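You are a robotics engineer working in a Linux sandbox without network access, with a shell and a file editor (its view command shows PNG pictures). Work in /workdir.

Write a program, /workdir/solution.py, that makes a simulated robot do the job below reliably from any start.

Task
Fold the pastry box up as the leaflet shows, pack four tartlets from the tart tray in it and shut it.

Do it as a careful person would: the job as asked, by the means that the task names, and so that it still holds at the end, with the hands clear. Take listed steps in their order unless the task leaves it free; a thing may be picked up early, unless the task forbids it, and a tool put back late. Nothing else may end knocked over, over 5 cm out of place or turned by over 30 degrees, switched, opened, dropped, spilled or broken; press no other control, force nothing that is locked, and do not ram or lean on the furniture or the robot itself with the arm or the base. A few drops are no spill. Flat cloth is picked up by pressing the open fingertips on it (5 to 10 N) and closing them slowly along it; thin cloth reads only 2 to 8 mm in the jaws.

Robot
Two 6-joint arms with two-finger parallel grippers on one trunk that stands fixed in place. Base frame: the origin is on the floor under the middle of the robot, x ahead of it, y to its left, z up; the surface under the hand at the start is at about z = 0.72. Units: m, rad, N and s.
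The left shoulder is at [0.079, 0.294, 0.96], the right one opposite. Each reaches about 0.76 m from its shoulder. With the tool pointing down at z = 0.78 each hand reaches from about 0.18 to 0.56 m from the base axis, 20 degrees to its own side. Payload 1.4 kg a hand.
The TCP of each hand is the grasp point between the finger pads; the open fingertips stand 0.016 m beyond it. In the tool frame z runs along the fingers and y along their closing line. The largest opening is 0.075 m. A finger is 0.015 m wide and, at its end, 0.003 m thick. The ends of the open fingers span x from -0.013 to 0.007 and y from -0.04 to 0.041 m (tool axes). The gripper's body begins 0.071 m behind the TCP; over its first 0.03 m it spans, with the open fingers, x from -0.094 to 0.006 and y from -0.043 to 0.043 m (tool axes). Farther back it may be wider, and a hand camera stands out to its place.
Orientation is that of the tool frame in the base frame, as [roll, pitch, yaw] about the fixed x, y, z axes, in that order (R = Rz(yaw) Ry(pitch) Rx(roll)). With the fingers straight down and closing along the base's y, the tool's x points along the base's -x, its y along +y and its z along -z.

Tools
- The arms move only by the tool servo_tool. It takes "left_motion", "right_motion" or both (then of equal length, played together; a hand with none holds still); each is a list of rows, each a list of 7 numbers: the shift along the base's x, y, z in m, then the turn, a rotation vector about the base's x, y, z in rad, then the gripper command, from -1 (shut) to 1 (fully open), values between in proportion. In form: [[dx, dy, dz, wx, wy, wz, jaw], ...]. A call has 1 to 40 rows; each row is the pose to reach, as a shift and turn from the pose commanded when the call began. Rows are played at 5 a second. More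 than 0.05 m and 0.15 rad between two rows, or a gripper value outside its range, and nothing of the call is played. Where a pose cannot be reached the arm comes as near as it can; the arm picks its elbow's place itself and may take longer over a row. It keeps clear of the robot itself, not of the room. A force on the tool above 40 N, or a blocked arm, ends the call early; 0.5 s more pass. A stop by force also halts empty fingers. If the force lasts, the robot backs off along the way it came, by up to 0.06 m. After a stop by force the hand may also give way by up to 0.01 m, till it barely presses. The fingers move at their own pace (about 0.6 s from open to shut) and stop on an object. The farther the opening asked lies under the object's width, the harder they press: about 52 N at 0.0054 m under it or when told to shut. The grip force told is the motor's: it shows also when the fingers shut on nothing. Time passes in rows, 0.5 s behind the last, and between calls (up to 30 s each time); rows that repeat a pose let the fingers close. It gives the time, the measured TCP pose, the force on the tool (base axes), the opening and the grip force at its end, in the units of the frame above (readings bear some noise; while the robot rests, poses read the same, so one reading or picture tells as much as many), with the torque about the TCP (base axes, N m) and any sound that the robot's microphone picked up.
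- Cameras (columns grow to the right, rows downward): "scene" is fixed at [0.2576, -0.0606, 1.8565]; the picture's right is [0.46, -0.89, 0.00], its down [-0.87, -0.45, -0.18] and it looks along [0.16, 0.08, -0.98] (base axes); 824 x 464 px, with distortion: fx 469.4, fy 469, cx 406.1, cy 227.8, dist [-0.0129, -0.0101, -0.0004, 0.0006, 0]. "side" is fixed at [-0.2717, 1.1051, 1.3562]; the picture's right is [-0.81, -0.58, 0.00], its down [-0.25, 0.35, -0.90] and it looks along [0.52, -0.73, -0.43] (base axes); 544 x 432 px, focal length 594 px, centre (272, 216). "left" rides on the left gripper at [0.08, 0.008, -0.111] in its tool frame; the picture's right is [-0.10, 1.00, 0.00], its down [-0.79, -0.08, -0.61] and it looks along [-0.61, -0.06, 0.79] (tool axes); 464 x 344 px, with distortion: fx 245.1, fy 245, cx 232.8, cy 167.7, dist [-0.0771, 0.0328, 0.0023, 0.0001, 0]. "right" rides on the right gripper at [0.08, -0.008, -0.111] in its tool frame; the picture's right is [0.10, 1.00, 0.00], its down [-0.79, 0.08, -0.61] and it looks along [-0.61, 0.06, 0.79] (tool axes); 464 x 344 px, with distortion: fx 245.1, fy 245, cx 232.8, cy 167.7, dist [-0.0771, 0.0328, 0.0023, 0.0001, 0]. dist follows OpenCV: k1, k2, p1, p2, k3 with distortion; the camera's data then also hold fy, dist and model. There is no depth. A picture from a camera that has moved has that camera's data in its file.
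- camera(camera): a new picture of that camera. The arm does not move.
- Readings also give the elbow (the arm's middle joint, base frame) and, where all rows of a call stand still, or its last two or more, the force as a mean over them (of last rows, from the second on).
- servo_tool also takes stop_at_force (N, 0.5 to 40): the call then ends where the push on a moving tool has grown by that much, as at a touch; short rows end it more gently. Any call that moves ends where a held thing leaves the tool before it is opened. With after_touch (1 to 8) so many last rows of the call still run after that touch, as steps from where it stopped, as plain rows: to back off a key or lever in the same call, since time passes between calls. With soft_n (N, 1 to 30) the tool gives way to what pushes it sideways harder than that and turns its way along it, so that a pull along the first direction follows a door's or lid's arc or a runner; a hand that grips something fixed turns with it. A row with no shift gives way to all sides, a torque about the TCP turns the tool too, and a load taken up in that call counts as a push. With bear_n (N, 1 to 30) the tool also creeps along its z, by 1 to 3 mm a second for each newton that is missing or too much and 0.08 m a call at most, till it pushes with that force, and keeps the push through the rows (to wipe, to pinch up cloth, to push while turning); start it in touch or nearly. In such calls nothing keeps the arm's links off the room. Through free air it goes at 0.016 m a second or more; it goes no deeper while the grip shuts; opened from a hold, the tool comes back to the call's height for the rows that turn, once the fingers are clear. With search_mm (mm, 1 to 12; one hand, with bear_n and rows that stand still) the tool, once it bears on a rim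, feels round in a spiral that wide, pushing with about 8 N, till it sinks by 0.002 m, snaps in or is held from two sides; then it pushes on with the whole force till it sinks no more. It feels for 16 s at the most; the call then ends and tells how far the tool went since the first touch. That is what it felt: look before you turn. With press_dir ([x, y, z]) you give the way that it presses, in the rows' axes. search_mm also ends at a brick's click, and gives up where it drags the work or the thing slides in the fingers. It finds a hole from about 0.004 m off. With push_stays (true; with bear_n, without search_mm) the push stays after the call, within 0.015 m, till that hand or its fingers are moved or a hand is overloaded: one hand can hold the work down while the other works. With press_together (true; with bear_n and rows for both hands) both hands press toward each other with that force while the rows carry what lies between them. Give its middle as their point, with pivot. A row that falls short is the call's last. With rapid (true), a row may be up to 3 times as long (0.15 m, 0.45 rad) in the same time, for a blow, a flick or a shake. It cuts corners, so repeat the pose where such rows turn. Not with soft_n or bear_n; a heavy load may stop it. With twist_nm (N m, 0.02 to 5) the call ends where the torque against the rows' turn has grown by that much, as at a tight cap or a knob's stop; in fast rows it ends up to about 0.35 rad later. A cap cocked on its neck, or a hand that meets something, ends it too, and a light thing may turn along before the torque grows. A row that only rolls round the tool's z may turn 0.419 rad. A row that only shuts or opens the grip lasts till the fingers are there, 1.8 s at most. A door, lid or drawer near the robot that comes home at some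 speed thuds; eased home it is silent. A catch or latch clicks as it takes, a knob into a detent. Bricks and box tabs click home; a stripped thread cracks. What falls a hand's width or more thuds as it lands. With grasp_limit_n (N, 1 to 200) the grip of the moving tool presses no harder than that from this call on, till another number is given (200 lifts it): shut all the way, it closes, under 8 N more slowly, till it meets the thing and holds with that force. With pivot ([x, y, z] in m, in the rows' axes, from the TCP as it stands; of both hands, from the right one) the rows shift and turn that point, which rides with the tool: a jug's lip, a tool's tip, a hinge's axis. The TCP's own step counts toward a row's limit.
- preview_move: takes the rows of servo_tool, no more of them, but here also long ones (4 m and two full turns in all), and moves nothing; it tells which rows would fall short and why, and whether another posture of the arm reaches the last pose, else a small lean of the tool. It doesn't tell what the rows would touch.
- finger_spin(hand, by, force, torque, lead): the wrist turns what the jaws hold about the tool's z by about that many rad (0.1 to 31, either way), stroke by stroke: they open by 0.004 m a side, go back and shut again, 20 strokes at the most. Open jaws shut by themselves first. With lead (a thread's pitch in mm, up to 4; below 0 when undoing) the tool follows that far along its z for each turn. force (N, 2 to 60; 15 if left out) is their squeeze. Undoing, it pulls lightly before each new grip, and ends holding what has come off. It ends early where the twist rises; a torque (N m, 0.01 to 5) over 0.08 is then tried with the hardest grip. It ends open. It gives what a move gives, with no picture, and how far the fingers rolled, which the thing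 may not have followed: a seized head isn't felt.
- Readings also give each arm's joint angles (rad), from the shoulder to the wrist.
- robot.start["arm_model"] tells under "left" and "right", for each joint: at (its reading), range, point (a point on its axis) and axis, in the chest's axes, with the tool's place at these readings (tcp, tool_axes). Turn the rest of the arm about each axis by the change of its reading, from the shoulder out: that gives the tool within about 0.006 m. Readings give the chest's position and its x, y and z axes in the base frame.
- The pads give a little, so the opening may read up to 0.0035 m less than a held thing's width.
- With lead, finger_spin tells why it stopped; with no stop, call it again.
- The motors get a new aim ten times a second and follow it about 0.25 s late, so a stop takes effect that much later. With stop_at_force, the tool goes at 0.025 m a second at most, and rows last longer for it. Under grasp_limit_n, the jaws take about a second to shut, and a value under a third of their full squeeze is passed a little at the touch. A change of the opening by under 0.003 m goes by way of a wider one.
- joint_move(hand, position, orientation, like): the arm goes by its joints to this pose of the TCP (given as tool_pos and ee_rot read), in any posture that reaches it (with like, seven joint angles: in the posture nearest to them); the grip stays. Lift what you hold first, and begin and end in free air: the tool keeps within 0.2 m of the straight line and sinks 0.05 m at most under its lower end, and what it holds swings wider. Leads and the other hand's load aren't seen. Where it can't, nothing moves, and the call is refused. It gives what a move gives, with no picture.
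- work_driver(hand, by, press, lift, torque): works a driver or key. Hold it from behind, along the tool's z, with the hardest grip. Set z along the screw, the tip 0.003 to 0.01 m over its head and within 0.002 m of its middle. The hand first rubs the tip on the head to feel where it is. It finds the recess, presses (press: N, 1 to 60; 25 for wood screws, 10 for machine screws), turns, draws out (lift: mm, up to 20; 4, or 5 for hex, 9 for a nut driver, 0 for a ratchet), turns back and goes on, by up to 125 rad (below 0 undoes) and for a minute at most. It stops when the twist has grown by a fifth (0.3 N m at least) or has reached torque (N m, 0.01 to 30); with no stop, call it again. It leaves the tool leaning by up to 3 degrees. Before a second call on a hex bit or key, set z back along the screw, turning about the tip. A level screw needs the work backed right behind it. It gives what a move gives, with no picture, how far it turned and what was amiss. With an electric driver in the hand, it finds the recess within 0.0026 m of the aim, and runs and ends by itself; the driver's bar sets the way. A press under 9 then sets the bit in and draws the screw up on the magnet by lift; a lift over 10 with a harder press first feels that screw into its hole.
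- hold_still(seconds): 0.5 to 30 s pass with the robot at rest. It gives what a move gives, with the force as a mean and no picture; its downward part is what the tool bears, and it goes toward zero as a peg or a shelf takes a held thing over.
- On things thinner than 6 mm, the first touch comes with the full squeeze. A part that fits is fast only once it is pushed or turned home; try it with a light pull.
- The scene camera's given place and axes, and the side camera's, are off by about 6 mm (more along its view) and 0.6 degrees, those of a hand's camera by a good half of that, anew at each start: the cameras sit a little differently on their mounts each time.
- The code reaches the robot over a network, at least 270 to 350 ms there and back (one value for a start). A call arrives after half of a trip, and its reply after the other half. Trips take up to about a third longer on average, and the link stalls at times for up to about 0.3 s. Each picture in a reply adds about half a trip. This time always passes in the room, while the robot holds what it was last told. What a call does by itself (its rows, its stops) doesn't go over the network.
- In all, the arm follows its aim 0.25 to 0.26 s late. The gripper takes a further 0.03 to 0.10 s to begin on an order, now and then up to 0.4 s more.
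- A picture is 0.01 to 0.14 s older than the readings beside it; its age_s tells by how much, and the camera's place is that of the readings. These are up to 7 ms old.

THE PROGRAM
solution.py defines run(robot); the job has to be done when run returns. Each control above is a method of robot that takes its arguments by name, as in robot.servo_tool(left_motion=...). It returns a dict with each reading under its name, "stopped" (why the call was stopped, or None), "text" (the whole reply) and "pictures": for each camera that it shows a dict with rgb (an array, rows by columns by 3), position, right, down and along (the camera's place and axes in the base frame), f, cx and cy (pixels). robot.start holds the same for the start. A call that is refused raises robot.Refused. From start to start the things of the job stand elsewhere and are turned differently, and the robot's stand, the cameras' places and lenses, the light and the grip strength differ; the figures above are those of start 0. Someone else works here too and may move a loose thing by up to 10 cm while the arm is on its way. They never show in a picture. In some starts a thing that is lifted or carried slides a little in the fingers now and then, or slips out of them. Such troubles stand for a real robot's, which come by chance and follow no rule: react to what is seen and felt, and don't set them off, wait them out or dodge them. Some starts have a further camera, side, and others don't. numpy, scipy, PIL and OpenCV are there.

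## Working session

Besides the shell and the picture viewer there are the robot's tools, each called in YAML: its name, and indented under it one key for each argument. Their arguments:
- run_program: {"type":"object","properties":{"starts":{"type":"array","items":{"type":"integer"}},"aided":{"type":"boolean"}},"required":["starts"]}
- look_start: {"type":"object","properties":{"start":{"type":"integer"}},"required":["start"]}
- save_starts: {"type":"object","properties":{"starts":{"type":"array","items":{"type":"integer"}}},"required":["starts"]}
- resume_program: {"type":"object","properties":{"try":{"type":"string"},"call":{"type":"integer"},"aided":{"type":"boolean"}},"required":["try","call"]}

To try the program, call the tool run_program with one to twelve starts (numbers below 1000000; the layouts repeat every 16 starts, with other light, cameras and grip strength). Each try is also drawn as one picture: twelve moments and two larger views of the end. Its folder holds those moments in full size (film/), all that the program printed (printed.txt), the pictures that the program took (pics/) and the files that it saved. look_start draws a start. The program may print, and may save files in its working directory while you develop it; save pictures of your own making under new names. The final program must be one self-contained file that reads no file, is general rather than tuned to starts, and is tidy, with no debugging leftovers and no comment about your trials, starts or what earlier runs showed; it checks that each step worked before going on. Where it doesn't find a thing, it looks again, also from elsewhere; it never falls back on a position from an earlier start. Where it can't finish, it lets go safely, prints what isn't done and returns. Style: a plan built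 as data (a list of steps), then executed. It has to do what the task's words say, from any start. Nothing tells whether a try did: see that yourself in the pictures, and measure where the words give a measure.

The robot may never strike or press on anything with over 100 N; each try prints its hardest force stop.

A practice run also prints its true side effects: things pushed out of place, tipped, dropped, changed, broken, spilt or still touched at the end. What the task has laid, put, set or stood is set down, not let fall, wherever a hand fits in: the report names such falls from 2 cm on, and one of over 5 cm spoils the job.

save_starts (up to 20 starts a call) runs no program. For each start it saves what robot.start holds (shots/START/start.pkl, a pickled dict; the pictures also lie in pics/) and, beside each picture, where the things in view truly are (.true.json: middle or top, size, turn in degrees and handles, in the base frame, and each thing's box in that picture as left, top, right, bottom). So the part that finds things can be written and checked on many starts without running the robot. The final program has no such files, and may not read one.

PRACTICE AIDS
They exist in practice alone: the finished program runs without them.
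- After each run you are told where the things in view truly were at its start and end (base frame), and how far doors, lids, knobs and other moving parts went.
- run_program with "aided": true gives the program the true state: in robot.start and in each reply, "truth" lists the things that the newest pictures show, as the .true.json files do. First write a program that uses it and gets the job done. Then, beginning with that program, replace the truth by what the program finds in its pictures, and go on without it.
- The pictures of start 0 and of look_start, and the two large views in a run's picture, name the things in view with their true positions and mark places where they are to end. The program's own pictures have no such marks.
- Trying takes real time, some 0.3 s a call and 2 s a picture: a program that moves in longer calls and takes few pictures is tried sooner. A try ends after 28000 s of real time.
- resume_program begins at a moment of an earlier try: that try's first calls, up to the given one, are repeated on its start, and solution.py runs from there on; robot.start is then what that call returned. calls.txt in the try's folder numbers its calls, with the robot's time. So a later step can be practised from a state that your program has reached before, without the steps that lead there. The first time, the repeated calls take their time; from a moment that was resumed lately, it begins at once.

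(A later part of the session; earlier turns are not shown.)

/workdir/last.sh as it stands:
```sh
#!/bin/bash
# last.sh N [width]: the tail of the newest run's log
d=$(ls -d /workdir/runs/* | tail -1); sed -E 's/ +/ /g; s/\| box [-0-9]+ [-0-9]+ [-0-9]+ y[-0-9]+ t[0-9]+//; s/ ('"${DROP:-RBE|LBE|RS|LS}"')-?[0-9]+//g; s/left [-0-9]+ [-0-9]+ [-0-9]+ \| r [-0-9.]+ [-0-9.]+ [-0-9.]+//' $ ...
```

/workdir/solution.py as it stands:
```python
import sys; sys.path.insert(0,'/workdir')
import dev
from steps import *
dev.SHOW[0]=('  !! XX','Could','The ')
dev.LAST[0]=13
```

resume_program:
  try: "100_start40"
  call: 208
  aided: true

```text
start 40: the program ran to its end; ended at 1044 s after 210 calls; force stops 1, the hardest at 40 N; side effects: none; picture: runs/101_start40/film.png
truly, at the start (base frame, m): pastry box middle [0.493, 0.166, 0.721], turned 14.0 degrees; tartlet middle [0.482, -0.107, 0.733], turned -77.0 degrees; pastry box inside top [0.492, 0.167, 0.723], turned 14.0 degrees; tartlet middle [0.632, -0.132, 0.733], turned -31.0 degrees; tartlet middle [0.406, -0.102, 0.733], turned -100.0 degrees; tartlet middle [0.556, -0.128, 0.733], turned -54.0 degrees; pastry box left side middle [0.395, 0.142, 0.721], turned to 0.0 degrees (shut 90.0, open 0.0); pastry box left back ear middle [0.371, 0.244, 0.721], turned to 0.0 degrees (shut 90.0, open 0.0); pastry box left front ear middle [0.42, 0.039, 0.721], turned to 0.0 degrees (shut 90.0, open 0.0); pastry box back wall middle [0.468, 0.268, 0.721], turned to -0.0 degrees (shut 90.0, open 0.0); pastry box front wall middle [0.517, 0.063, 0.721], turned to -0.0 degrees (shut 90.0, open 0.0); pastry box left lid wing middle [0.356, 0.347, 0.721], turned to 0.0 degrees (shut 90.0, open 0.0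); pastry box wall top middle [0.522, 0.042, 0.721], turned to 0.0 degrees (shut 90.0, open 0.0); pastry box inner wall middle [0.527, 0.021, 0.721], turned to 0.0 degrees (shut 90.0, open 0.0); pastry box lid middle [0.445, 0.365, 0.721], turned to 0.0 degrees (shut 90.0, open 0.0); pastry box right side middle [0.59, 0.189, 0.721], turned to 0.0 degrees (shut 90.0, open 0.0)
truly, at the end (base frame, m): pastry box middle [0.393, 0.172, 0.721], turned -15.0 degrees; tartlet middle [0.482, -0.107, 0.733], turned -77.0 degrees; pastry box inside top [0.393, 0.173, 0.723], turned -15.0 degrees; tartlet middle [0.632, -0.132, 0.733], turned -31.0 degrees; tartlet middle [0.406, -0.102, 0.733], turned -100.0 degrees; tartlet middle [0.556, -0.128, 0.733], turned -54.0 degrees; pump valve middle [0.37, -0.507, 0.73], turned -90.0 degrees; pastry box left lid wing middle [0.357, 0.396, 0.722], turned to 0.3 degrees (shut 90.0, open 0.0); seal ring middle [0.445, -0.507, 0.724], turned -90.0 degrees; seal ring middle [0.445, -0.582, 0.724], turned -90.0 degrees; pastry box lid flap middle [0.468, 0.463, 0.722], turned to 0.0 degrees (shut 90.0, open 0.0); hopper lid middle [0.46, -0.407, 0.736], turned -90.0 degrees; pastry box lid middle [0.444, 0.37, 0.722], turned to -0.2 degrees (shut 90.0, open 0.0); pastry box left back ear middle [0.347, 0.275, 0.747], turned to 75.2 degrees (shut 90.0, open 0.0); pump barrel middle [0.53, -0.507, 0.755], turned -90.0 degrees; push bar middle [0.352, -0.75, 0.732], turned -90.0 degrees
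truly, parts that move: pastry box left side turns from 90 (shut) to 0 (open) degrees: 0 at the start, -0.9 to 126.1 on the way, 65.2 at the end; pastry box left back ear turns from 90 (shut) to 0 (open) degrees: 0 at the start, 0 to 139.6 on the way, 75.2 at the end; pastry box left front ear turns from 90 (shut) to 0 (open) degrees: 0 at the start, -0.9 to 134.9 on the way, 70.4 at the end; pastry box back wall turns from 90 (shut) to 0 (open) degrees: -0 at the start, -2.1 to 0.9 on the way, 0.1 at the end; pastry box front wall turns from 90 (shut) to 0 (open) degrees: -0 at the start, -0 to 91.5 on the way, 52.1 at the end; pastry box left lid wing turns from 90 (shut) to 0 (open) degrees: 0 at the start, 0 to 0.5 on the way, 0.3 at the end; pastry box wall top turns from 90 (shut) to 0 (open) degrees: 0 at the start, 0 to 113.2 on the way, 32.6 at the end; pastry box inner wall turns from 90 (shut) to 0 (open) degrees: 0 at the start, -3.9 to 19.9 on the way, 0.9 at the end
Could not roll the inner wall over the ears and lock it: the tabs did not click. Not done: roll the inner wall over the ears and lock it; raise the back wall; raise the lid; fold the right wing in; fold the left wing in; fold the lid's flap in; bring the box to the tray; pack four tartlets; shut the lid.
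```

```bash
cd /workdir; cat v/s41.txt v/s47.txt; DROP='RBE|LBE|BW|LID' ./last.sh 60 | sed -E 's/\| [lr] [-0-9.]+ [-0-9.]+ [-0-9.]+ F/F/' | awk '/pinned/{f=1} f' | head -30 | cut -c1-100
```

```text
!! line [822, 510, 145, 65] {'reach right': -2} {'right': array([51., 54., 58., 53., 80., 45.])}
(395, 175, 5) right -25 -15 1 slack 10 ; left 135 15 0 0 -98 259 135 -1 slack 2
!! line [822, 510, 145, 65] {'reach right': -264} {'right': array([69., 97., 14., 39., 56., 24.])}
!! line [822, 510, 145, 65] {'reach right': -246} {'right': array([51., 49., 70., 36., 69., 43.])}
(410, 175, 5) right 0 -30 1 slack 21 ; left 124 15 0 0 -98 259 135 -1 slack 2
!! line [822, 510, 145, 65] {'reach right': -263} {'right': array([69., 97., 14., 40., 58., 33.])}
!! line [822, 510, 145, 65] {'reach right': -245} {'right': array([51., 56., 55., 57., 78., 55.])}
(410, 175, -5) right -25 -15 1 slack 6 ; left 124 15 0 0 -98 259 135 -1 slack 4
!! line [822, 510, 145, 65] {'reach right': -270} {'right': array([68., 96., 14., 55., 64., 49.])}
!! line [822, 510, 145, 65] {'reach right': -251} {'right': array([48., 52., 63., 53., 79., 52.])}
(395, 150, -5) right 0 -15 1 slack 14 ; left 124 15 0 0 -98 259 135 -1 slack 2
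!! line [822, 510, 145, 65] {'reach right': -259} {'right': array([65., 96., 14., 50., 68., 36.])}
!! line [822, 510, 145, 65] {'reach right': -241} {'right': array([46., 57., 54., 55., 81., 40.])}
(410, 150, 5) right 0 -15 1 slack 6 ; left 135 15 0 0 -98 259 135 -1 slack 2
!! line [822, 510, 145, 65] {'reach right': -272} {'right': array([66., 96., 14., 55., 65., 42.])}
!! line [822, 510, 145, 65] {'reach right': -253} {'right': array([50., 54., 58., 56., 77., 59.])}
(420, 160, -10) right -25 -15 1 slack 9 ; left 112 0 0 0 -98 259 135 -1 slack 3
!! line [822, 510, 145, 65] {'reach right': -256} {'right': array([66., 96., 14., 47., 70., 32.])}
!! line [822, 510, 145, 65] {'reach right': -238} {'right': array([46., 53., 60., 50., 83., 30.])}
(410, 150, 15) right -25 -15 1 slack 12 ; left 150 0 0 0 -98 259 135 -1 slack -18
!! line [822, 510, 145, 65] {'reach right': -5} {'right': array([51., 54., 58., 53., 80., 45.])}
(395, 175, 5) right -25 -15 1 slack 10 ; left 135 15 0 0 -98 259 135 -1 slack 1
!! line [822, 510, 145, 65] {'reach right': -264} {'right': array([69., 97., 14., 39., 56., 24.])}
!! line [822, 510, 145, 65] {'reach right': -246} {'right': array([51., 49., 70., 36., 69., 43.])}
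(410, 175, 5) right 0 -30 1 slack 21 ; left 124 15 0 0 -98 259 135 -1 slack 4
!! line [822, 510, 145, 65] {'reach right': -263} {'right': array([69., 97., 14., 40., 58., 33.])}
!! line [822, 510, 145, 65] {'reach right': -245} {'right': array([51., 56., 55., 57., 78., 55.])}
(410, 175, -5) right -25 -15 1 slack 6 ; left 124 15 0 0 -98 259 135 -1 slack 4
!! line [822, 510, 145, 65] {'reach right': -270} {'right': array([68., 96., 14., 55., 64., 49.])}
!! line [822, 510, 145, 65] {'reach right': -251} {'right': array([48., 52., 63., 53., 79., 52.])}
(395, 150, -5) right 0 -15 1 slack 14 ; left 124 15 0 0 -98 259 135 -1 slack 4
!! line [822, 510, 145, 65] {'reach right': -263} {'right': array([65., 96., 14., 50., 68., 36.])}
!! line [822, 510, 145, 65] {'reach right': -240} {'right': array([46., 57., 54., 55., 81., 40.])}
(410, 150, 5) right 0 -15 1 slack 6 ; left 100 0 10 20 -98 259 135 -1 slack -4
!! line [822, 510, 145, 65] {'reach right': -272} {'right': array([66., 96., 14., 55., 65., 42.])}
!! line [822, 510, 145, 65] {'reach right': -253} {'right': array([50., 54., 58., 56., 77., 59.])}
(420, 160, -10) right -25 -15 1 slack 9 ; left 112 0 0 0 -98 259 135 -1 slack 4
!! line [822, 510, 145, 65] {'reach right': -256} {'right': array([66., 96., 14., 47., 70., 32.])}
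!! line [822, 510, 145, 65] {'reach right': -238} {'right': array([46., 53., 60., 50., 83., 30.])}
(410, 150, 15) right -25 -15 1 slack 12 ; left 100 15 20 25 -98 259 135 -1 slack -19
334 pinned F -3 2 33 w0.0 g40  RS80 LS67 RFE79 LFE70 FW52 WT33 
choose right 180 0 slack 11
336 see 0.82 FW=68~3 WT=70~15 IW=108~15  RS80 LS67 RFE79 LFE70 FW52 WT33 
340 aim -108 29 has -0 -108 28 F 1 2 -1 w61.7  RS80 LS67 RFE79 LFE70 FW52 WT33 
343 aim -96 30 has -0 -97 29 F -2 -4 -0 w61.7  RS80 LS67 RFE85 LFE80 FW70 WT33 
344 aim -92 31 has -1 -92 30 F -0 -4 -2 w61.9  RS80 LS67 RFE86 LFE84 FW78 WT33 
349 aim -96 31 has -2 -97 23 F 2 1 -1 w43.6  RS80 LS67 RFE83 LFE77 FW64 WT35 IW1 
350 press 7 has 1 -106 3 F 1 -2 1 w30.4  RS80 LS67 RFE81 LFE74 FW59 WT35 IW1 
351 squeezed F 2 3 -2 w1.9 g52  RS80 LS67 RFE91 LFE92 FW91 WT8 IW-3 
352 slid F 0 -1 10 w8.4 g2  RS80 LS67 RFE87 LFE85 FW80 WT22 IW-2 
354 squeezed F -0 -1 -0 w2.1 g52  RS80 LS67 RFE91 LFE92 FW91 WT6 IW-2 
355 slid F -0 -2 10 w8.3 g2  RS80 LS67 RFE87 LFE85 FW81 WT23 IW-2 
357 squeezed F -0 -0 -1 w2.3 g52  RS80 LS66 RFE90 LFE91 FW90 WT5 IW-2 
358 slid F 1 2 11 w8.7 g2  RS80 LS66 RFE87 LFE85 FW80 WT22 IW-2 
360 squeezed F 2 2 0 w2.1 g51  RS80 LS66 RFE90 LFE91 FW90 WT6 IW-2 
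361 slid F -0 -1 10 w8.7 g3  RS80 LS66 RFE87 LFE85 FW80 WT23 IW-2 
363 squeezed F 0 -0 0 w2.4 g52  RS80 LS66 RFE91 LFE91 FW91 WT4 IW-1 
364 slid F -2 -2 9 w7.4  RS80 LS66 RFE88 LFE86 FW82 WT22 IW-1 
366 squeezed F 2 4 0 w2.4 g52  RS80 LS66 RFE91 LFE92 FW91 WT7 IW-3 
367 slid F 0 -1 10 w9.9 g2  RS80 LS66 RFE86 LFE84 FW78 WT22 IW-2 
370 see 0.85 FW=31~9 WT=56~12 IW=11~13  RS80 LS66 RFE79 LFE70 FW52 WT33 
 !! 370 roll the inner wall over the ears and lock it failed: the tabs did not click
374 found 0.85 scene 395 168 -16  
choose left 0 slack 32
376 see 0.75 FW=37~4 WT=52~10  RS80 LS66 RFE79 LFE70 FW52 WT33 
choose right 20 slack 28
379 see 0.92 FW=54~1 WT=50~9 IW=58~9  RS80 LS66 RFE79 LFE70 FW52 WT33 
choose left 196 30 -74 slack 20
382 see 0.51 WT=50~9 IW=58~9  RS80 LS66 RFE79 LFE70 FW52 WT33 
383 pinned F -3 -1 32 w0.3 g40  RS80 LS66 RFE79 LFE70 FW52 WT33 
```

```bash
cd /workdir && sed -E 's/ +/ /g; s/\| box [-0-9]+ ([-0-9]+) [-0-9]+ y[-0-9]+ t[0-9]+/b\1/; s/ (RBE|LBE|BW|LID)-?[0-9]+//g; s/\| [lr] [-0-9.]+ [-0-9.]+ [-0-9.]+ F/F/' runs/101_start40/all.txt | awk '/pinned/{f=1} f' | head -38 | cut -c1-100
```

```text
224 pinned F -4 0 34 w0.0 g40 b2 RS79 LS74 RFE73 LFE69 FW15 WT66 
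choose right 180 0 slack 8
226 see 0.92 b-0 RS79 LS74 RFE73 LFE69 FW15 WT66 IW1 
227 aim -128 4 has -1 -129 4 F -1 -2 1 w61.5 b-0 RS79 LS74 RFE73 LFE69 FW15 WT66 IW1 
231 aim -111 20 has -0 -112 18 F -1 -5 0 w62.0 b-0 RS79 LS74 RFE73 LFE69 FW39 WT66 IW1 
233 aim -92 31 has -0 -92 29 F 0 -3 -4 w62.2 g3 b-0 RS78 LS70 RFE89 LFE97 FW83 WT60 IW1 
237 aim -96 31 has -1 -95 30 F -0 -1 2 w43.2 b-0 RS79 LS72 RFE89 LFE99 FW82 WT65 IW4 
241 aim -96 31 has -0 -95 32 F -2 -2 8 w39.2 g3 b-0 RS82 LS77 RFE97 LFE112 FW87 WT70 IW8 
245 aim -96 31 has 0 -94 35 F -4 -4 10 w37.1 b0 RS85 LS84 RFE103 LFE124 FW91 WT76 IW12 
246 press 7 has 0 -93 31 F -2 -3 10 w37.3 g12 b0 RS88 LS92 RFE102 LFE126 FW91 WT79 IW20 
247 press 9 has -0 -93 31 F -2 -2 12 w36.7 g10 b0 RS88 LS92 RFE102 LFE126 FW91 WT80 IW19 
248 press 11 has -0 -93 31 F -1 1 14 w37.1 g10 b0 RS88 LS92 RFE102 LFE125 FW91 WT80 IW19 
249 press 13 has 0 -94 30 F -1 1 17 w37.1 g9 b0 RS88 LS92 RFE102 LFE124 FW91 WT81 IW19 
250 press 15 has 0 -94 30 F -0 2 18 w37.1 g9 b0 RS88 LS92 RFE101 LFE124 FW91 WT81 IW19 
252 press 7 has -1 -109 4 F -5 -7 1 w30.1 b0 RS86 LS71 RFE86 LFE79 FW65 WT56 IW5 
253 squeezed F 0 -0 -2 w3.0 g14 b0 RS86 LS70 RFE90 LFE92 FW90 WT10 IW-4 
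254 slid F 1 1 11 w9.1 g2 b0 RS86 LS70 RFE88 LFE86 FW80 WT28 
256 squeezed F 1 1 1 w2.0 g52 b0 RS86 LS70 RFE95 LFE92 FW91 WT5 IW-1 
257 slid F 0 -2 10 w8.5 b0 RS85 LS70 RFE88 LFE86 FW82 WT26 
259 squeezed F 1 -1 1 w2.0 g51 b0 RS85 LS70 RFE97 LFE92 FW91 WT8 IW-4 
260 slid F 1 2 11 w9.2 b0 RS85 LS70 RFE88 LFE86 FW81 WT26 IW-2 
262 squeezed F -0 -1 0 w2.1 g52 b0 RS84 LS69 RFE97 LFE92 FW91 WT6 IW-2 
263 slid F 1 -0 10 w8.3 b-1 RS84 LS69 RFE88 LFE86 FW81 WT25 IW-2 
265 squeezed F 2 1 -0 w2.1 g52 b-1 RS84 LS69 RFE96 LFE92 FW91 WT6 IW-2 
266 slid F 1 1 10 w7.8 g2 b-1 RS84 LS69 RFE88 LFE86 FW83 WT24 IW-1 
268 squeezed F 1 1 0 w2.3 g52 b-1 RS83 LS69 RFE96 LFE92 FW91 WT7 IW-3 
269 slid F -0 -2 10 w10.2 b-1 RS83 LS69 RFE87 LFE85 FW79 WT25 IW-2 
274 see 0.86 FW=29~9 WT=57~12 IW=11~13 b-0 RS82 LS69 RFE81 LFE71 FW52 WT35 
 !! 274 roll the inner wall over the ears and lock it failed: the tabs did not click
278 found 0.85 scene 393 169 -16 b4 
choose left 0 slack 33
280 see 0.72 FW=38~5 WT=50~10 b4 RS82 LS69 RFE80 LFE70 FW48 WT35 
choose right 10 slack 6
283 see 0.93 FW=51~1 WT=52~9 IW=53~10 b7 RS82 LS69 RFE80 LFE70 FW48 WT35 
choose left 196 30 -74 slack 20
286 see 0.51 WT=52~9 IW=53~10 b3 RS82 LS69 RFE80 LFE70 FW48 WT35 
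287 pinned F -2 -0 32 w0.0 g40 b3 RS82 LS69 RFE80 LFE70 FW48 WT35 
choose right 180 0 slack 7
```

```bash
cd /workdir && ls && wc -l core.py steps.py head.txt && cat build.py
```

```text
__pycache__
build.py
col.npy
core.py
dev.py
dv.py
ed.py
fits.py
head.txt
last.sh
lib.py
lid.sh
m0.err
m0.txt
m13.err
m13.txt
mk.py
mock.py
mont.py
old
p1.py
p2.py
p3.py
p4.py
p5.py
p6.py
p7.py
pics
runs
scan.py
seg.sh
sg.sh
shots
show.py
sol_keep.py
solution.py
start0
steps.py
t10.py
t11.py
t12.py
t13.py
t14.py
t15.py
t16.py
t17.py
t18.py
t19.py
t2.py
t20.py
t21.py
t22.py
t23.py
t3.py
t4.py
t5.py
t6.py
t7.py
t8.py
t9.py
t_cal.py
t_col.py
t_ekf.py
t_stiff.py
t_tip.py
tl.sh
trip.py
v
vis.py
  687 core.py
 1137 steps.py
    6 head.txt
 1830 total
"""python3 build.py [dev]  -> solution.py (final, self-contained) or the dev stub"""
import sys,re
if len(sys.argv)>1:
    open('solution.py','w').write("import sys; sys.path.insert(0,'/workdir')\nimport dev\nfrom steps import *\ndev.SHOW[0]=('  !! XX','Could','The ')\n"+'\n'.join(sys.argv[2:])+'\n'); sys.exit()
head=open('head.txt').read()
body=open('core.py').read()+'\n'+open('steps.py').read().replace('from core import *\n','')
lines=[l for l in body.split('\n') if not l.rstrip().endswith('# DEV')]
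text=re.sub(r'\n{4,}','\n\n\n',head+'\n'.join(lines))
open('solution.py','w').write(text)
compile(text,'solution.py','exec'); print(text.count('\n'),'lines', 'longest',max(map(len,text.split('\n'))))
```

```bash
cd /workdir && sed -n 1,420p steps.py
```

```text
from core import *
from dev import dbg, aid, f0, keepview, true_tart, begin, finished  # DEV


# ------------------------------------------------------------------ the job

KEPT, KEPT_HELD = 0.5, 0.57  # the share of a bend that a crease keeps: at once, and after some seconds
PARKS = {"left": tool([250, 520, 940], 205), "right": tool([250, -520, 940], 155)}
PADS = np.array([-3.0, 0.0, 6.0])
SLOTS = np.array([(x, y) for x in (-33, 33) for y in (-29, 37)])
TRAY = np.array(symmetric([(160, -50), (160, 50)]), float)
LOOKOUTS = {"left": [(380, 200), (420, 0), (380, 400)], "right": [(370, -300), (560, -260), (560, -80), (370, -100)]}
TUCKING = [(20, 2, 42, 0, (2.5, 1)), (20, -5.5, 42, 0, (3, 1)), (16, 2, 17, 0, (3.1, 5)), (14, -4, 18, 6, (8, 0.5)),
           (5.5, -4, 18, 6, (8, 1)), (5.5, 6, 18, 6, (0, 0.5)), (4, 9, 3, 0, (0, 4)), (0, 12, -5, 0, (0, 5))]
TIPPING = [(56, 62, (2, 0)), (56, 48, (2, 0)), (40, 43, (0.5, -3)), (22, 39, (-1.5, -6)), (5, 37, (-2, -7))]
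LOCKED = {"RS": 88, "LS": 88, "RFE": 89, "LFE": 89, "FW": 89, "WT": 82, "IW": 97}
UNLOCKED = [dict(zip(("FW", "WT", "IW"), angles)) for angles in [(52, 58, 55), (55, 55, 20), (50, 25, 65), (20, 55, 10), (89, 70, 108)]]
SHUT_FINGERS = np.r_[finger_points(1, 0), finger_points(-1, 0)]


def kept(peak):
    """The angle to which a crease springs back after it was held at a peak."""
    return 0.66 * max(0, peak - 17)


def other(hand):
    return HANDS[hand == "left"]


def as_leg(leg):
    return Leg(*leg) if isinstance(leg, tuple) else Leg(leg)


def grip(frames, panel, point, back, flip):
    """The tool pose that holds a panel with its fingertips at a point; back is the way from there to the wrist."""
    T = shift(*point, CARD / 2)
    T[:3, 1], T[:3, 2] = (0, 0, flip), (-cos(back), -sin(back), 0)
    T[:3, 0] = np.cross(T[:3, 1], T[:3, 2])
    return frames[NAMES.index(panel)] @ T @ shift(*-finger(0, 0))


def touch(frames, panel, pose, points, gap=0.0):
    """A tool pose, moved out till some of its points just touch a panel's outer face, and then by a gap."""
    k = NAMES.index(panel)
    out, up = -frames[k, :3, 2], -pose[:3, 2]
    out = unit(out - min(0, out @ up) * up)
    steps = np.arange(-15, 60, 0.5)
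    local = apply(inverse(frames[k]), apply(pose, points) + steps[:, None, None] * out)
    within = ((beyond(OUTLINES[k], local) < 0) & (local[..., 2] > 0)).any(1)
    return shift(*(steps[within].max(initial=-15) + gap) * out) @ pose


class Job(Cell):
    """The steps of the job."""

    holder = None  # the hand that holds the box down
    tray = None  # the tray's pose
    target = None  # the place where the box is meant to be
    outward = 0.0  # how much farther out the blank has to lie while it is flat, to stay on the bench
    relocated = False  # whether the box was searched for anew before this try
    packed = loose = ()  # the tartlets in the box, and where the others lie in the room

    def move(self, speed=150, **paths):
        """A stop makes both arms go slack, so a hand that holds the box down presses again after one."""
        done = super().move(speed, **paths)
        if not done and self.holder and self.holder not in paths:
            super().move(80, **{self.holder: [self.goal[self.holder]]})
        return done

    def frames(self, **angles):
        return panel_frames([angles.get(name, self.belief[name]) for name in CREASES])

    def holder_gap(self, hand, pose):
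        """How far a hand at a pose in the room is from the other one, if that is holding the box."""
        if self.holder != other(hand):
            return np.inf
        return arm_gap(hull(hand, pose), hull(self.holder, self.belief.true(self.holder, self.reading(self.holder))))

    def slack(self, hand, path, least=-np.inf):
        """The least margin along a path: to the ends of the arm's range, the trunk, the bench, the tray and the other hand."""
        margins = []
        for leg in map(as_leg, path):
            pose, aim = self.belief.box() @ leg.pose, self.command(hand, leg)
            balls = hull(hand, pose)[:-10]
            above = balls[:, 2] - TABLE - 6
            if self.tray is not None:
                above = np.minimum(above, np.maximum(above - 22, beyond(TRAY, apply(inverse(self.tray), balls))))
            margins += [margin(hand, self.belief.read(hand, pose)), margin(hand, aim), trunk_gap(hull(hand, aim)) / 2,
                        (above - RADII[:-10]).min() / 2, self.holder_gap(hand, pose) / 2 - 5]
            if min(margins) < least:
                break
        return min(margins)

    def choose(self, path, options, enough=6, gap=None, place=None):
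        """The first option (a hand and more arguments of path) that is well in reach, else the best one.

        With a place, the path begins where the box is, and is run after the box was carried there.
        """
        most, best, now = -np.inf, None, self.belief
        then = copy.deepcopy(now)
        if place is not None:
            then.expect("box", place, 1)
        for option in options:
            self.belief = then
            slack = self.slack(option[0], path(*option[1:]), most)
            if gap and slack > most:
                slack = min(slack, gap(*option) / 2)
            self.belief = now
            if place is not None and slack > most:
                slack = min(slack, self.slack(option[0], path(*option[1:])[:1]))
            if slack > most:
                most, best = slack, option
            if most >= enough:
                break
        print("choose", *(x if isinstance(x, str) else round(float(x)) for x in best), f"slack {most:.0f}")  # DEV
        if most < -15:
            raise Failed("the box is out of reach")
        return best

    def travel(self, hand, pose, jaw=None, over=80.0, alone=True):
        """Go to a pose through the air, by the joints, with the fingertips above a height on the way."""
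        box, over = self.belief.box(), max(over, self.height() + 15)
        if alone and not self.holder:
            self.park(other(hand))

        def raised(T):
            return shift(z=max(0, over - apply(T, [finger(side, self.jaw[hand]) for side in (1, -1)])[:, 2].min())) @ T

        def in_range(T):
            return np.clip(joints(hand, self.belief.read(hand, box @ T))[0], JOINT_LOW + [4, 4, 25, 4, 4, 4], JOINT_HIGH - 4)

        def posed(q):
            return inverse(box) @ self.belief.true(hand, links(hand, q)[-1])

        def clear(q):
            q = in_range(raised(posed(q)))
            for _ in range(20):
                if self.holder_gap(hand, box @ posed(q)) < 20:
                    q[0] += 2 if hand == "left" else -2
            return posed(q)
        for _ in range(3):
            q0, q1 = (in_range(raised(T)) for T in (self.pose(hand), pose))
            way = [clear(q0 + part * (q1 - q0)) for part in np.linspace(0, 1, 2 + int(abs(q1 - q0).max() / 20))]
            self.trim[hand] *= 0
            done = self.move(220, **{hand: [*way[:-1], (way[-1], jaw), pose]}, grasp_limit_n=200)
            if not done and np.linalg.norm((self.pose(hand) - pose)[:2, 3]) < 30:
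                self.move(**{hand: [(pose, jaw), pose]})
            if np.linalg.norm(self.lag(hand)[:3]) < 20 and np.linalg.norm(self.lag(hand)[3:]) < 8:
                return
            dbg(self, f"short {f0(self.lag(hand))} q {f0(joints(hand, self.reading(hand))[0])} want {f0(q1)}", hand)  # DEV
            self.aim[hand] = self.reading(hand)
        raise Failed(f"the {hand} hand did not get to its place")

    def park(self, hand):
        if np.linalg.norm((self.reading(hand) - PARKS[hand])[:3, 3]) > 35:
            self.travel(hand, self.in_box(PARKS[hand]), 75, alone=False)

    def in_box(self, pose):
        return inverse(self.belief.box()) @ pose

    def inspect(self, hand, *guesses):
        """Look at the box from where a hand is. Each guess gives angles that creases may now have, the likeliest first."""
        self.belief.loosen("box", [2, 2, 1] if self.holder else [10, 10, 3])
        view, before, fits = self.view(hand), self.belief["box"][:2], []
        aid(self, view, guesses)  # DEV
        for wide in (False, True):
            for k, guess in enumerate(guesses or [{}]):
                belief = copy.deepcopy(self.belief)
                for name, angle in guess.items():
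                    belief.expect(name, angle, 15)
                fits.append((belief.see_box(view, wide) - 0.03 * (k > 0), belief))
            share, belief = max(fits, key=lambda fit: fit[0])
            if share > 0.7:
                break
        self.belief = belief if share >= 0.5 else fits[0][1]
        share += self.mock  # DEV
        dbg(self, f"see {share:.2f}", view=view, names=guesses[0] if guesses else ())  # DEV
        doubtful = share < 0.5 or np.linalg.norm(self.belief["box"][:2] - before) > 45
        if not self.holder and (share < 0.25 or doubtful and not self.relocated):
            raise Failed("the box is not where it was")

    def locate(self):
        """Search for the box: with the scene camera, or else with a hand's camera from above the bench."""
        self.let_go()
        for hand in HANDS:
            self.park(hand)
        for camera, at in [("scene", None), *(("left", at) for at in LOOKOUTS["left"])]:
            if at:
                self.hover(camera, self.in_box(standing(*at, 0))[:2, 3], 200)
            view = self.view(camera)
            share, belief = self.belief.find_box(view)
            if self.mock: return  # DEV
            if share >= 0.5:
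                self.belief = belief
                dbg(self, f"found {share:.2f} {camera} {f0(belief['box'])}", view=view)  # DEV
                return
            dbg(self, f"not found {share:.2f} {camera} {f0(belief['box'])}", view=view)  # DEV
        raise Failed("the box is not to be seen")

    def find_things(self):
        """Find the blank, and the tray by the row of tartlets on it."""
        self.locate()
        self.outward = np.clip(self.belief["box"][0] - 385, 0, 30)
        self.count_tartlets()
        if not self.loose:
            raise Failed("no tartlet is to be seen")
        along = np.linalg.svd(self.loose - np.mean(self.loose, 0))[2][0]
        self.tray = standing(*np.mean(self.loose, 0), np.degrees(np.arctan2(along[1], along[0])))

    def calibrate(self, hand):
        """Look at the flat blank from several sides, to learn how an arm and its camera are off."""
        self.locate()
        side, before, mounted, shares = 1 if hand == "left" else -1, copy.deepcopy(self.belief), False, []
        for k, (offset, turned) in enumerate([((0, 0, 150), 0), ((0, 60, 100), -55), ((0, -40, 90), 50), ((-20, 40, 50), -10)]):
            at = self.belief.box()[:3, :3].T @ (np.array(offset) * [1, side, 1])

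            def path(lean, nearer):
                bearing = self.bearing(hand, at)
                return [self.leaning(hand, at + nearer * np.array([cos(bearing), sin(bearing), 0]), bearing + side * turned, lean)]
            _, *how = self.choose(path, [(hand, lean, nearer) for nearer in (0, 40, -40, 80) for lean in (0, 10, 20, 30)])
            self.travel(hand, path(*how)[0], 75, over=50)
            view = self.view(hand)
            mounted = mounted or self.belief.see_fingers(view, self.opening(hand))
            shares.append(self.belief.see_box(view, wide=k < 2))
            dbg(self, f"cal {shares[-1]:.2f} {mounted}", hand, view=view)  # DEV
        self.park(hand)
        share, after = before.find_box(self.view("scene"))
        dbg(self, f"after {share:.2f} {f0(after['box'] - before['box'])}")  # DEV
        if self.mock: return  # DEV
        if np.median(shares) < 0.6 or (share >= 0.7 and np.linalg.norm((after.box() - before.box())[:2, 3]) > 10):
            self.belief = before
            raise Failed("the blank did not lie still")

    def off_tray(self, place, room=8, way=(0, 1, 0)):
        """A place for the box, shifted one way till the box leaves some room to the tray."""
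        place = np.array(place) + [self.outward * (self.belief["LS"] < 30), 0, 0]
        rim = on_panels(self.frames(), RIM_PANEL, RIM_POINT)
        for far in range(0, 120, 4):
            if beyond(TRAY, apply(inverse(self.tray) @ standing(*place + far * np.array(way)), rim)).min() > room:
                break
        return place + far * np.array(way)

    def slide(self, place):
        """Drag the box to a place; it keeps its turn."""
        self.target = place
        for _ in range(5):
            if np.hypot(*(self.belief["box"] - place)[:2]) < 25:
                return
            self.drag(place)
        raise Failed("the box does not slide")

    def place_blank(self, place):
        """Slide the blank to a place; one whose lid points the wrong way needs more room."""
        yaw = self.belief["box"][2]
        self.slide(self.off_tray((place[0], place[1] + 60 * (cos(yaw) < 0), yaw)))

    def drag(self, place):
        """Slide the box toward a place with two fingertips pressed on its bottom."""
        def way():
            return self.in_box(standing(*place))[:3, 3]

        def path(hand, lean):
            start = self.leaning(hand, [0, 15, 2], 180 - self.belief["box"][2], lean)
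            press, along = np.array([0, 0, -7]), way() / max(30, np.linalg.norm(way()))
            return [shift(z=12) @ start, start, (start, None, press)] + [
                (shift(*part * way()) @ start, None, press + 3 * along) for part in (0.1, 0.5, 1)]
        hand, *how = self.choose(path, [(hand, hand, lean) for hand in HANDS for lean in (0, 10, 20, 30)])
        self.travel(hand, shift(z=50) @ path(*how)[0], 70)
        self.inspect(hand)
        self.move(60, **{hand: path(*how)})
        dbg(self, "dragged", hand)  # DEV
        moved = self.belief.box()[:2, :2] @ (self.pose(hand) - path(*how)[1])[:2, 3]
        self.move(100, **{hand: [self.pose(hand), shift(z=70) @ self.pose(hand)]})
        self.belief.expect("box", self.belief["box"] + [*0.9 * moved, 0], [15, 15, 8])
        self.inspect(hand)

    def carry(self, hand, place):
        """Take the box, which a hand is clamping, to a place on the table."""
        self.target = place
        self.belief.expect("box", place, [6, 6, 4])
        self.move(90, **{hand: [self.goal[hand]] * 2})

    def clearance(self, hand, pose, frames, names=NAMES):
        """How far the forearm and the hand's body are from the card."""
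        box = self.belief.box()
        return (card_gap(box @ frames, hull(hand, box @ pose)[:-10], names) - RADII[:-10]).min()

    def bearing(self, hand, at):
        """The direction from a point of the box to a hand's shoulder."""
        way = apply(inverse(self.belief.box()), shoulder(hand))[:2] - np.array(at[:2])
        return np.degrees(np.arctan2(way[1], way[0]))

    def leaning(self, hand, at, heading, lean, aside=0.0):
        """A tool pose whose top leans toward its own shoulder, or by an angle aside of it."""
        way = self.bearing(hand, at) + aside
        return shift(*at) @ turn(-lean * sin(way), lean * cos(way)) @ tool([0, 0, 0], heading)

    def hinge(self, name, along=0.0):
        """A frame under a crease, on its parent: x points out over the flat flap, and y along the crease."""
        parent, point, axis, _ = PANELS[name]
        at = np.array(point) + along * np.abs(axis)
        return self.frames()[NAMES.index(parent)] @ shift(*at) @ turn(z=np.degrees(np.arctan2(axis[0], -axis[1])))

    def hover(self, hand, at, height):
        """Bring a hand's camera over a point."""
        def path(lean):
            return [self.leaning(hand, [*at, height], self.bearing(hand, at), lean) @ shift(z=-max(0, lean - 20) * 3)]
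        _, lean = self.choose(path, [(hand, lean) for lean in (0, 10, 20, 30, 40, -10, -20)],
                              gap=lambda _, lean: self.clearance(hand, path(lean)[0], self.frames()) - 10)
        self.travel(hand, path(lean)[0], 75, over=height - 30)

    def survey(self, hand, at, *guesses):
        """Look at the box from above a point of it."""
        rim = on_panels(self.frames(), RIM_PANEL, RIM_POINT)
        self.hover(hand, at, max(85, rim[abs(rim[:, 1] - at[1]) < 55, 2].max() + 35))
        self.inspect(hand, *guesses)

    def pinch_up(self, ear, speed=60, squeeze=16, top=48):
        """Raise a flat ear a little: one finger pins its crease, the other takes its end, and the hand rolls in."""
        length = np.ptp(np.array(PANELS[ear][3])[:, 1])

        def leg(x, z, lean, jaw, press, heading, pitch):
            inner = finger(-1 if heading == 90 else 1, jaw, -1.5)
            pose = shift(x, 0, z) @ turn(y=-lean) @ tool([0, 0, 0], heading, 0, pitch, inner)
            return Leg(self.hinge(ear, 104 * np.sign(PANELS[ear][3][0][0])) @ pose, jaw, (0, 0, -press), inner)
        hand, *how = self.choose(
            lambda *how: [leg(0, 55, -3, 62, 0, *how), leg(0, 0, -3, 62, 20, *how), leg(2, 0, 48, 44, 12, *how)],
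            [(hand, heading, pitch) for pitch in (0, 10, -10, 20, -20) for hand in HANDS for heading in (90, 270)])
        jaw = length + 10
        self.travel(hand, leg(-2, 55, -3, jaw, 0, *how).pose, jaw, over=50)
        self.inspect(hand)
        self.move(**{hand: [leg(-2, 12, -3, jaw, 0, *how)]})
        self.settle(hand)
        self.move(45, **{hand: [leg(-2, 3, -3, jaw, 0, *how), leg(-2, -1, -3, jaw, 20, *how)]})
        self.move(40, **{hand: [leg(0, -1, -3, length, 20, *how)._replace(jaw=0)] * 5}, grasp_limit_n=squeeze)
        dbg(self, "closed", hand)  # DEV
        self.move(speed, **{hand: [leg(-2, -1, lean, length, np.interp(lean, [25, 45], [20, 12]), *how)._replace(jaw=0) for lean in np.linspace(-3, top, 4)[1:]]})
        dbg(self, "rolled", hand)  # DEV
        self.move(200, **{hand: [leg(-3, 3, top, self.opening(hand) + 6, 0, *how), leg(-8, 8, top, 70, 0, *how)]}, grasp_limit_n=200)
        self.move(120, **{hand: [leg(-30, 35, 38, 75, 0, *how), leg(-30, 60, 0, 75, 0, *how)]})
        self.inspect(hand, {ear: 23}, {ear: 0})

    def by_ear(self, ear, angle, flip, skew, bent=58):
        """The tool pose that holds an ear, bent up, while its side stands at an angle."""
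        s, e = np.sign(PANELS[ear][3][1])
        frames = self.frames(**{ear: bent, PANELS[ear][0]: angle})
        return grip(frames, ear, (s * 100, e * 106), e * (90 - s * skew), flip) @ shift(-3, 0, 4)

    def clamp_ear(self, hand, ear, pose):
        e = np.sign(PANELS[ear][1][1])
        self.travel(hand, shift(0, e * 26, 35) @ pose, 40, over=45)
        self.inspect(hand)
        self.settle(hand)
        self.move(60, **{hand: [shift(0, e * 27, -2) @ pose, (shift(0, e * 6, -3) @ pose, 14), (pose, 0), pose]})
        dbg(self, "clamped", hand)  # DEV

    def release(self, hand):
        pose = self.goal[hand].pose
        self.move(100, **{hand: [(pose, 20), pose, pose @ shift(z=-45)]})

    def turn_round(self, ear, place):
        """Turn a blank that lies the wrong way round by about a quarter turn, its lid passing on the robot's side."""
        off = self.belief["box"][2] - place[2]

        def places(turned, aside):
            return np.linspace(self.belief["box"], (place[0] + 10, place[1] + aside, place[2] + off - np.clip(off, -turned, turned)), 5)

        def held(bent, *how):
            return self.by_ear(ear, self.belief[PANELS[ear][0]], *how, bent)

        def path(turned, aside, *how):
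            near = held(np.clip(self.belief[ear] + 34, 58, 82), *how)
            return [shift(0, 26, 35) @ near, near, *(self.in_box(standing(*at)) @ held(82, *how) for at in places(turned, aside))]
        hand, turned, aside, *how = self.choose(path, [
            (hand, turned, aside, flip, skew) for turned in (100, 85, 65) for aside in (0, -40) for skew in (0, 15, -15)
            for hand in HANDS for flip in (1, -1)])
        self.clamp_ear(hand, ear, path(turned, aside, *how)[1])
        if self.holds(hand):
            self.move(60, **{hand: [held(82, *how)]})
            for at in places(turned, aside)[1:]:
                self.carry(hand, at)
            dbg(self, "carried", hand)  # DEV
        self.release(hand)
        self.survey(hand, (0, 0), {ear: 40})

    def lever_up(self, side, ear, place, then):
        """Hold a side by its half-raised ear, take the blank to a place, and turn the side up against the table."""
        s, e = np.sign(PANELS[ear][3][1])

        def stroke(start, sweep, *how):
            return [self.by_ear(ear, angle, *how) for angle in np.linspace(start, start + sweep, 6)]

        def options(start, hands, flips):
            return [(hand, start, sweep, flip, start + skew) for sweep in (74, 66, 58, 50, 42, 34) if start + sweep < 108
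                    for skew in (15, 5, 25, 10, 20, 0, -10, -20) for hand in hands for flip in flips]
        hand, angle, sweep, flip, skew = self.choose(stroke, options(self.belief[side], HANDS, (1, -1)), 2, place=place)
        self.clamp_ear(hand, ear, self.by_ear(ear, angle, flip, skew))
        if self.holds(hand):
            self.carry(hand, place)
        for strokes in range(1, 5):
            if not self.holds(hand):
                break
            self.move(90, **{hand: stroke(angle, sweep, flip, skew)[1:]})
            self.wait(2)
            dbg(self, "turned", hand)  # DEV
            angle = 0.53 * (angle + sweep)
            back = self.by_ear(ear, angle, flip, skew)
            self.move(100, **{hand: [back]})
            if angle > 46 or strokes == 4:
                if self.holds(hand):
                    self.carry(hand, then)
                break
            _, _, sweep, _, skew = self.choose(stroke, options(angle, [hand], [flip]), 2)
            again = self.by_ear(ear, angle, flip, skew)
            self.move(100, **{hand: [(back, 9), back, again, again, (again, 0), again]})
            dbg(self, "again", hand)  # DEV
        self.release(hand)
        self.survey(hand, (s * 70, e * 50), {side: angle, ear: 30})

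    def raise_side(self, side, ear, place, then):
```

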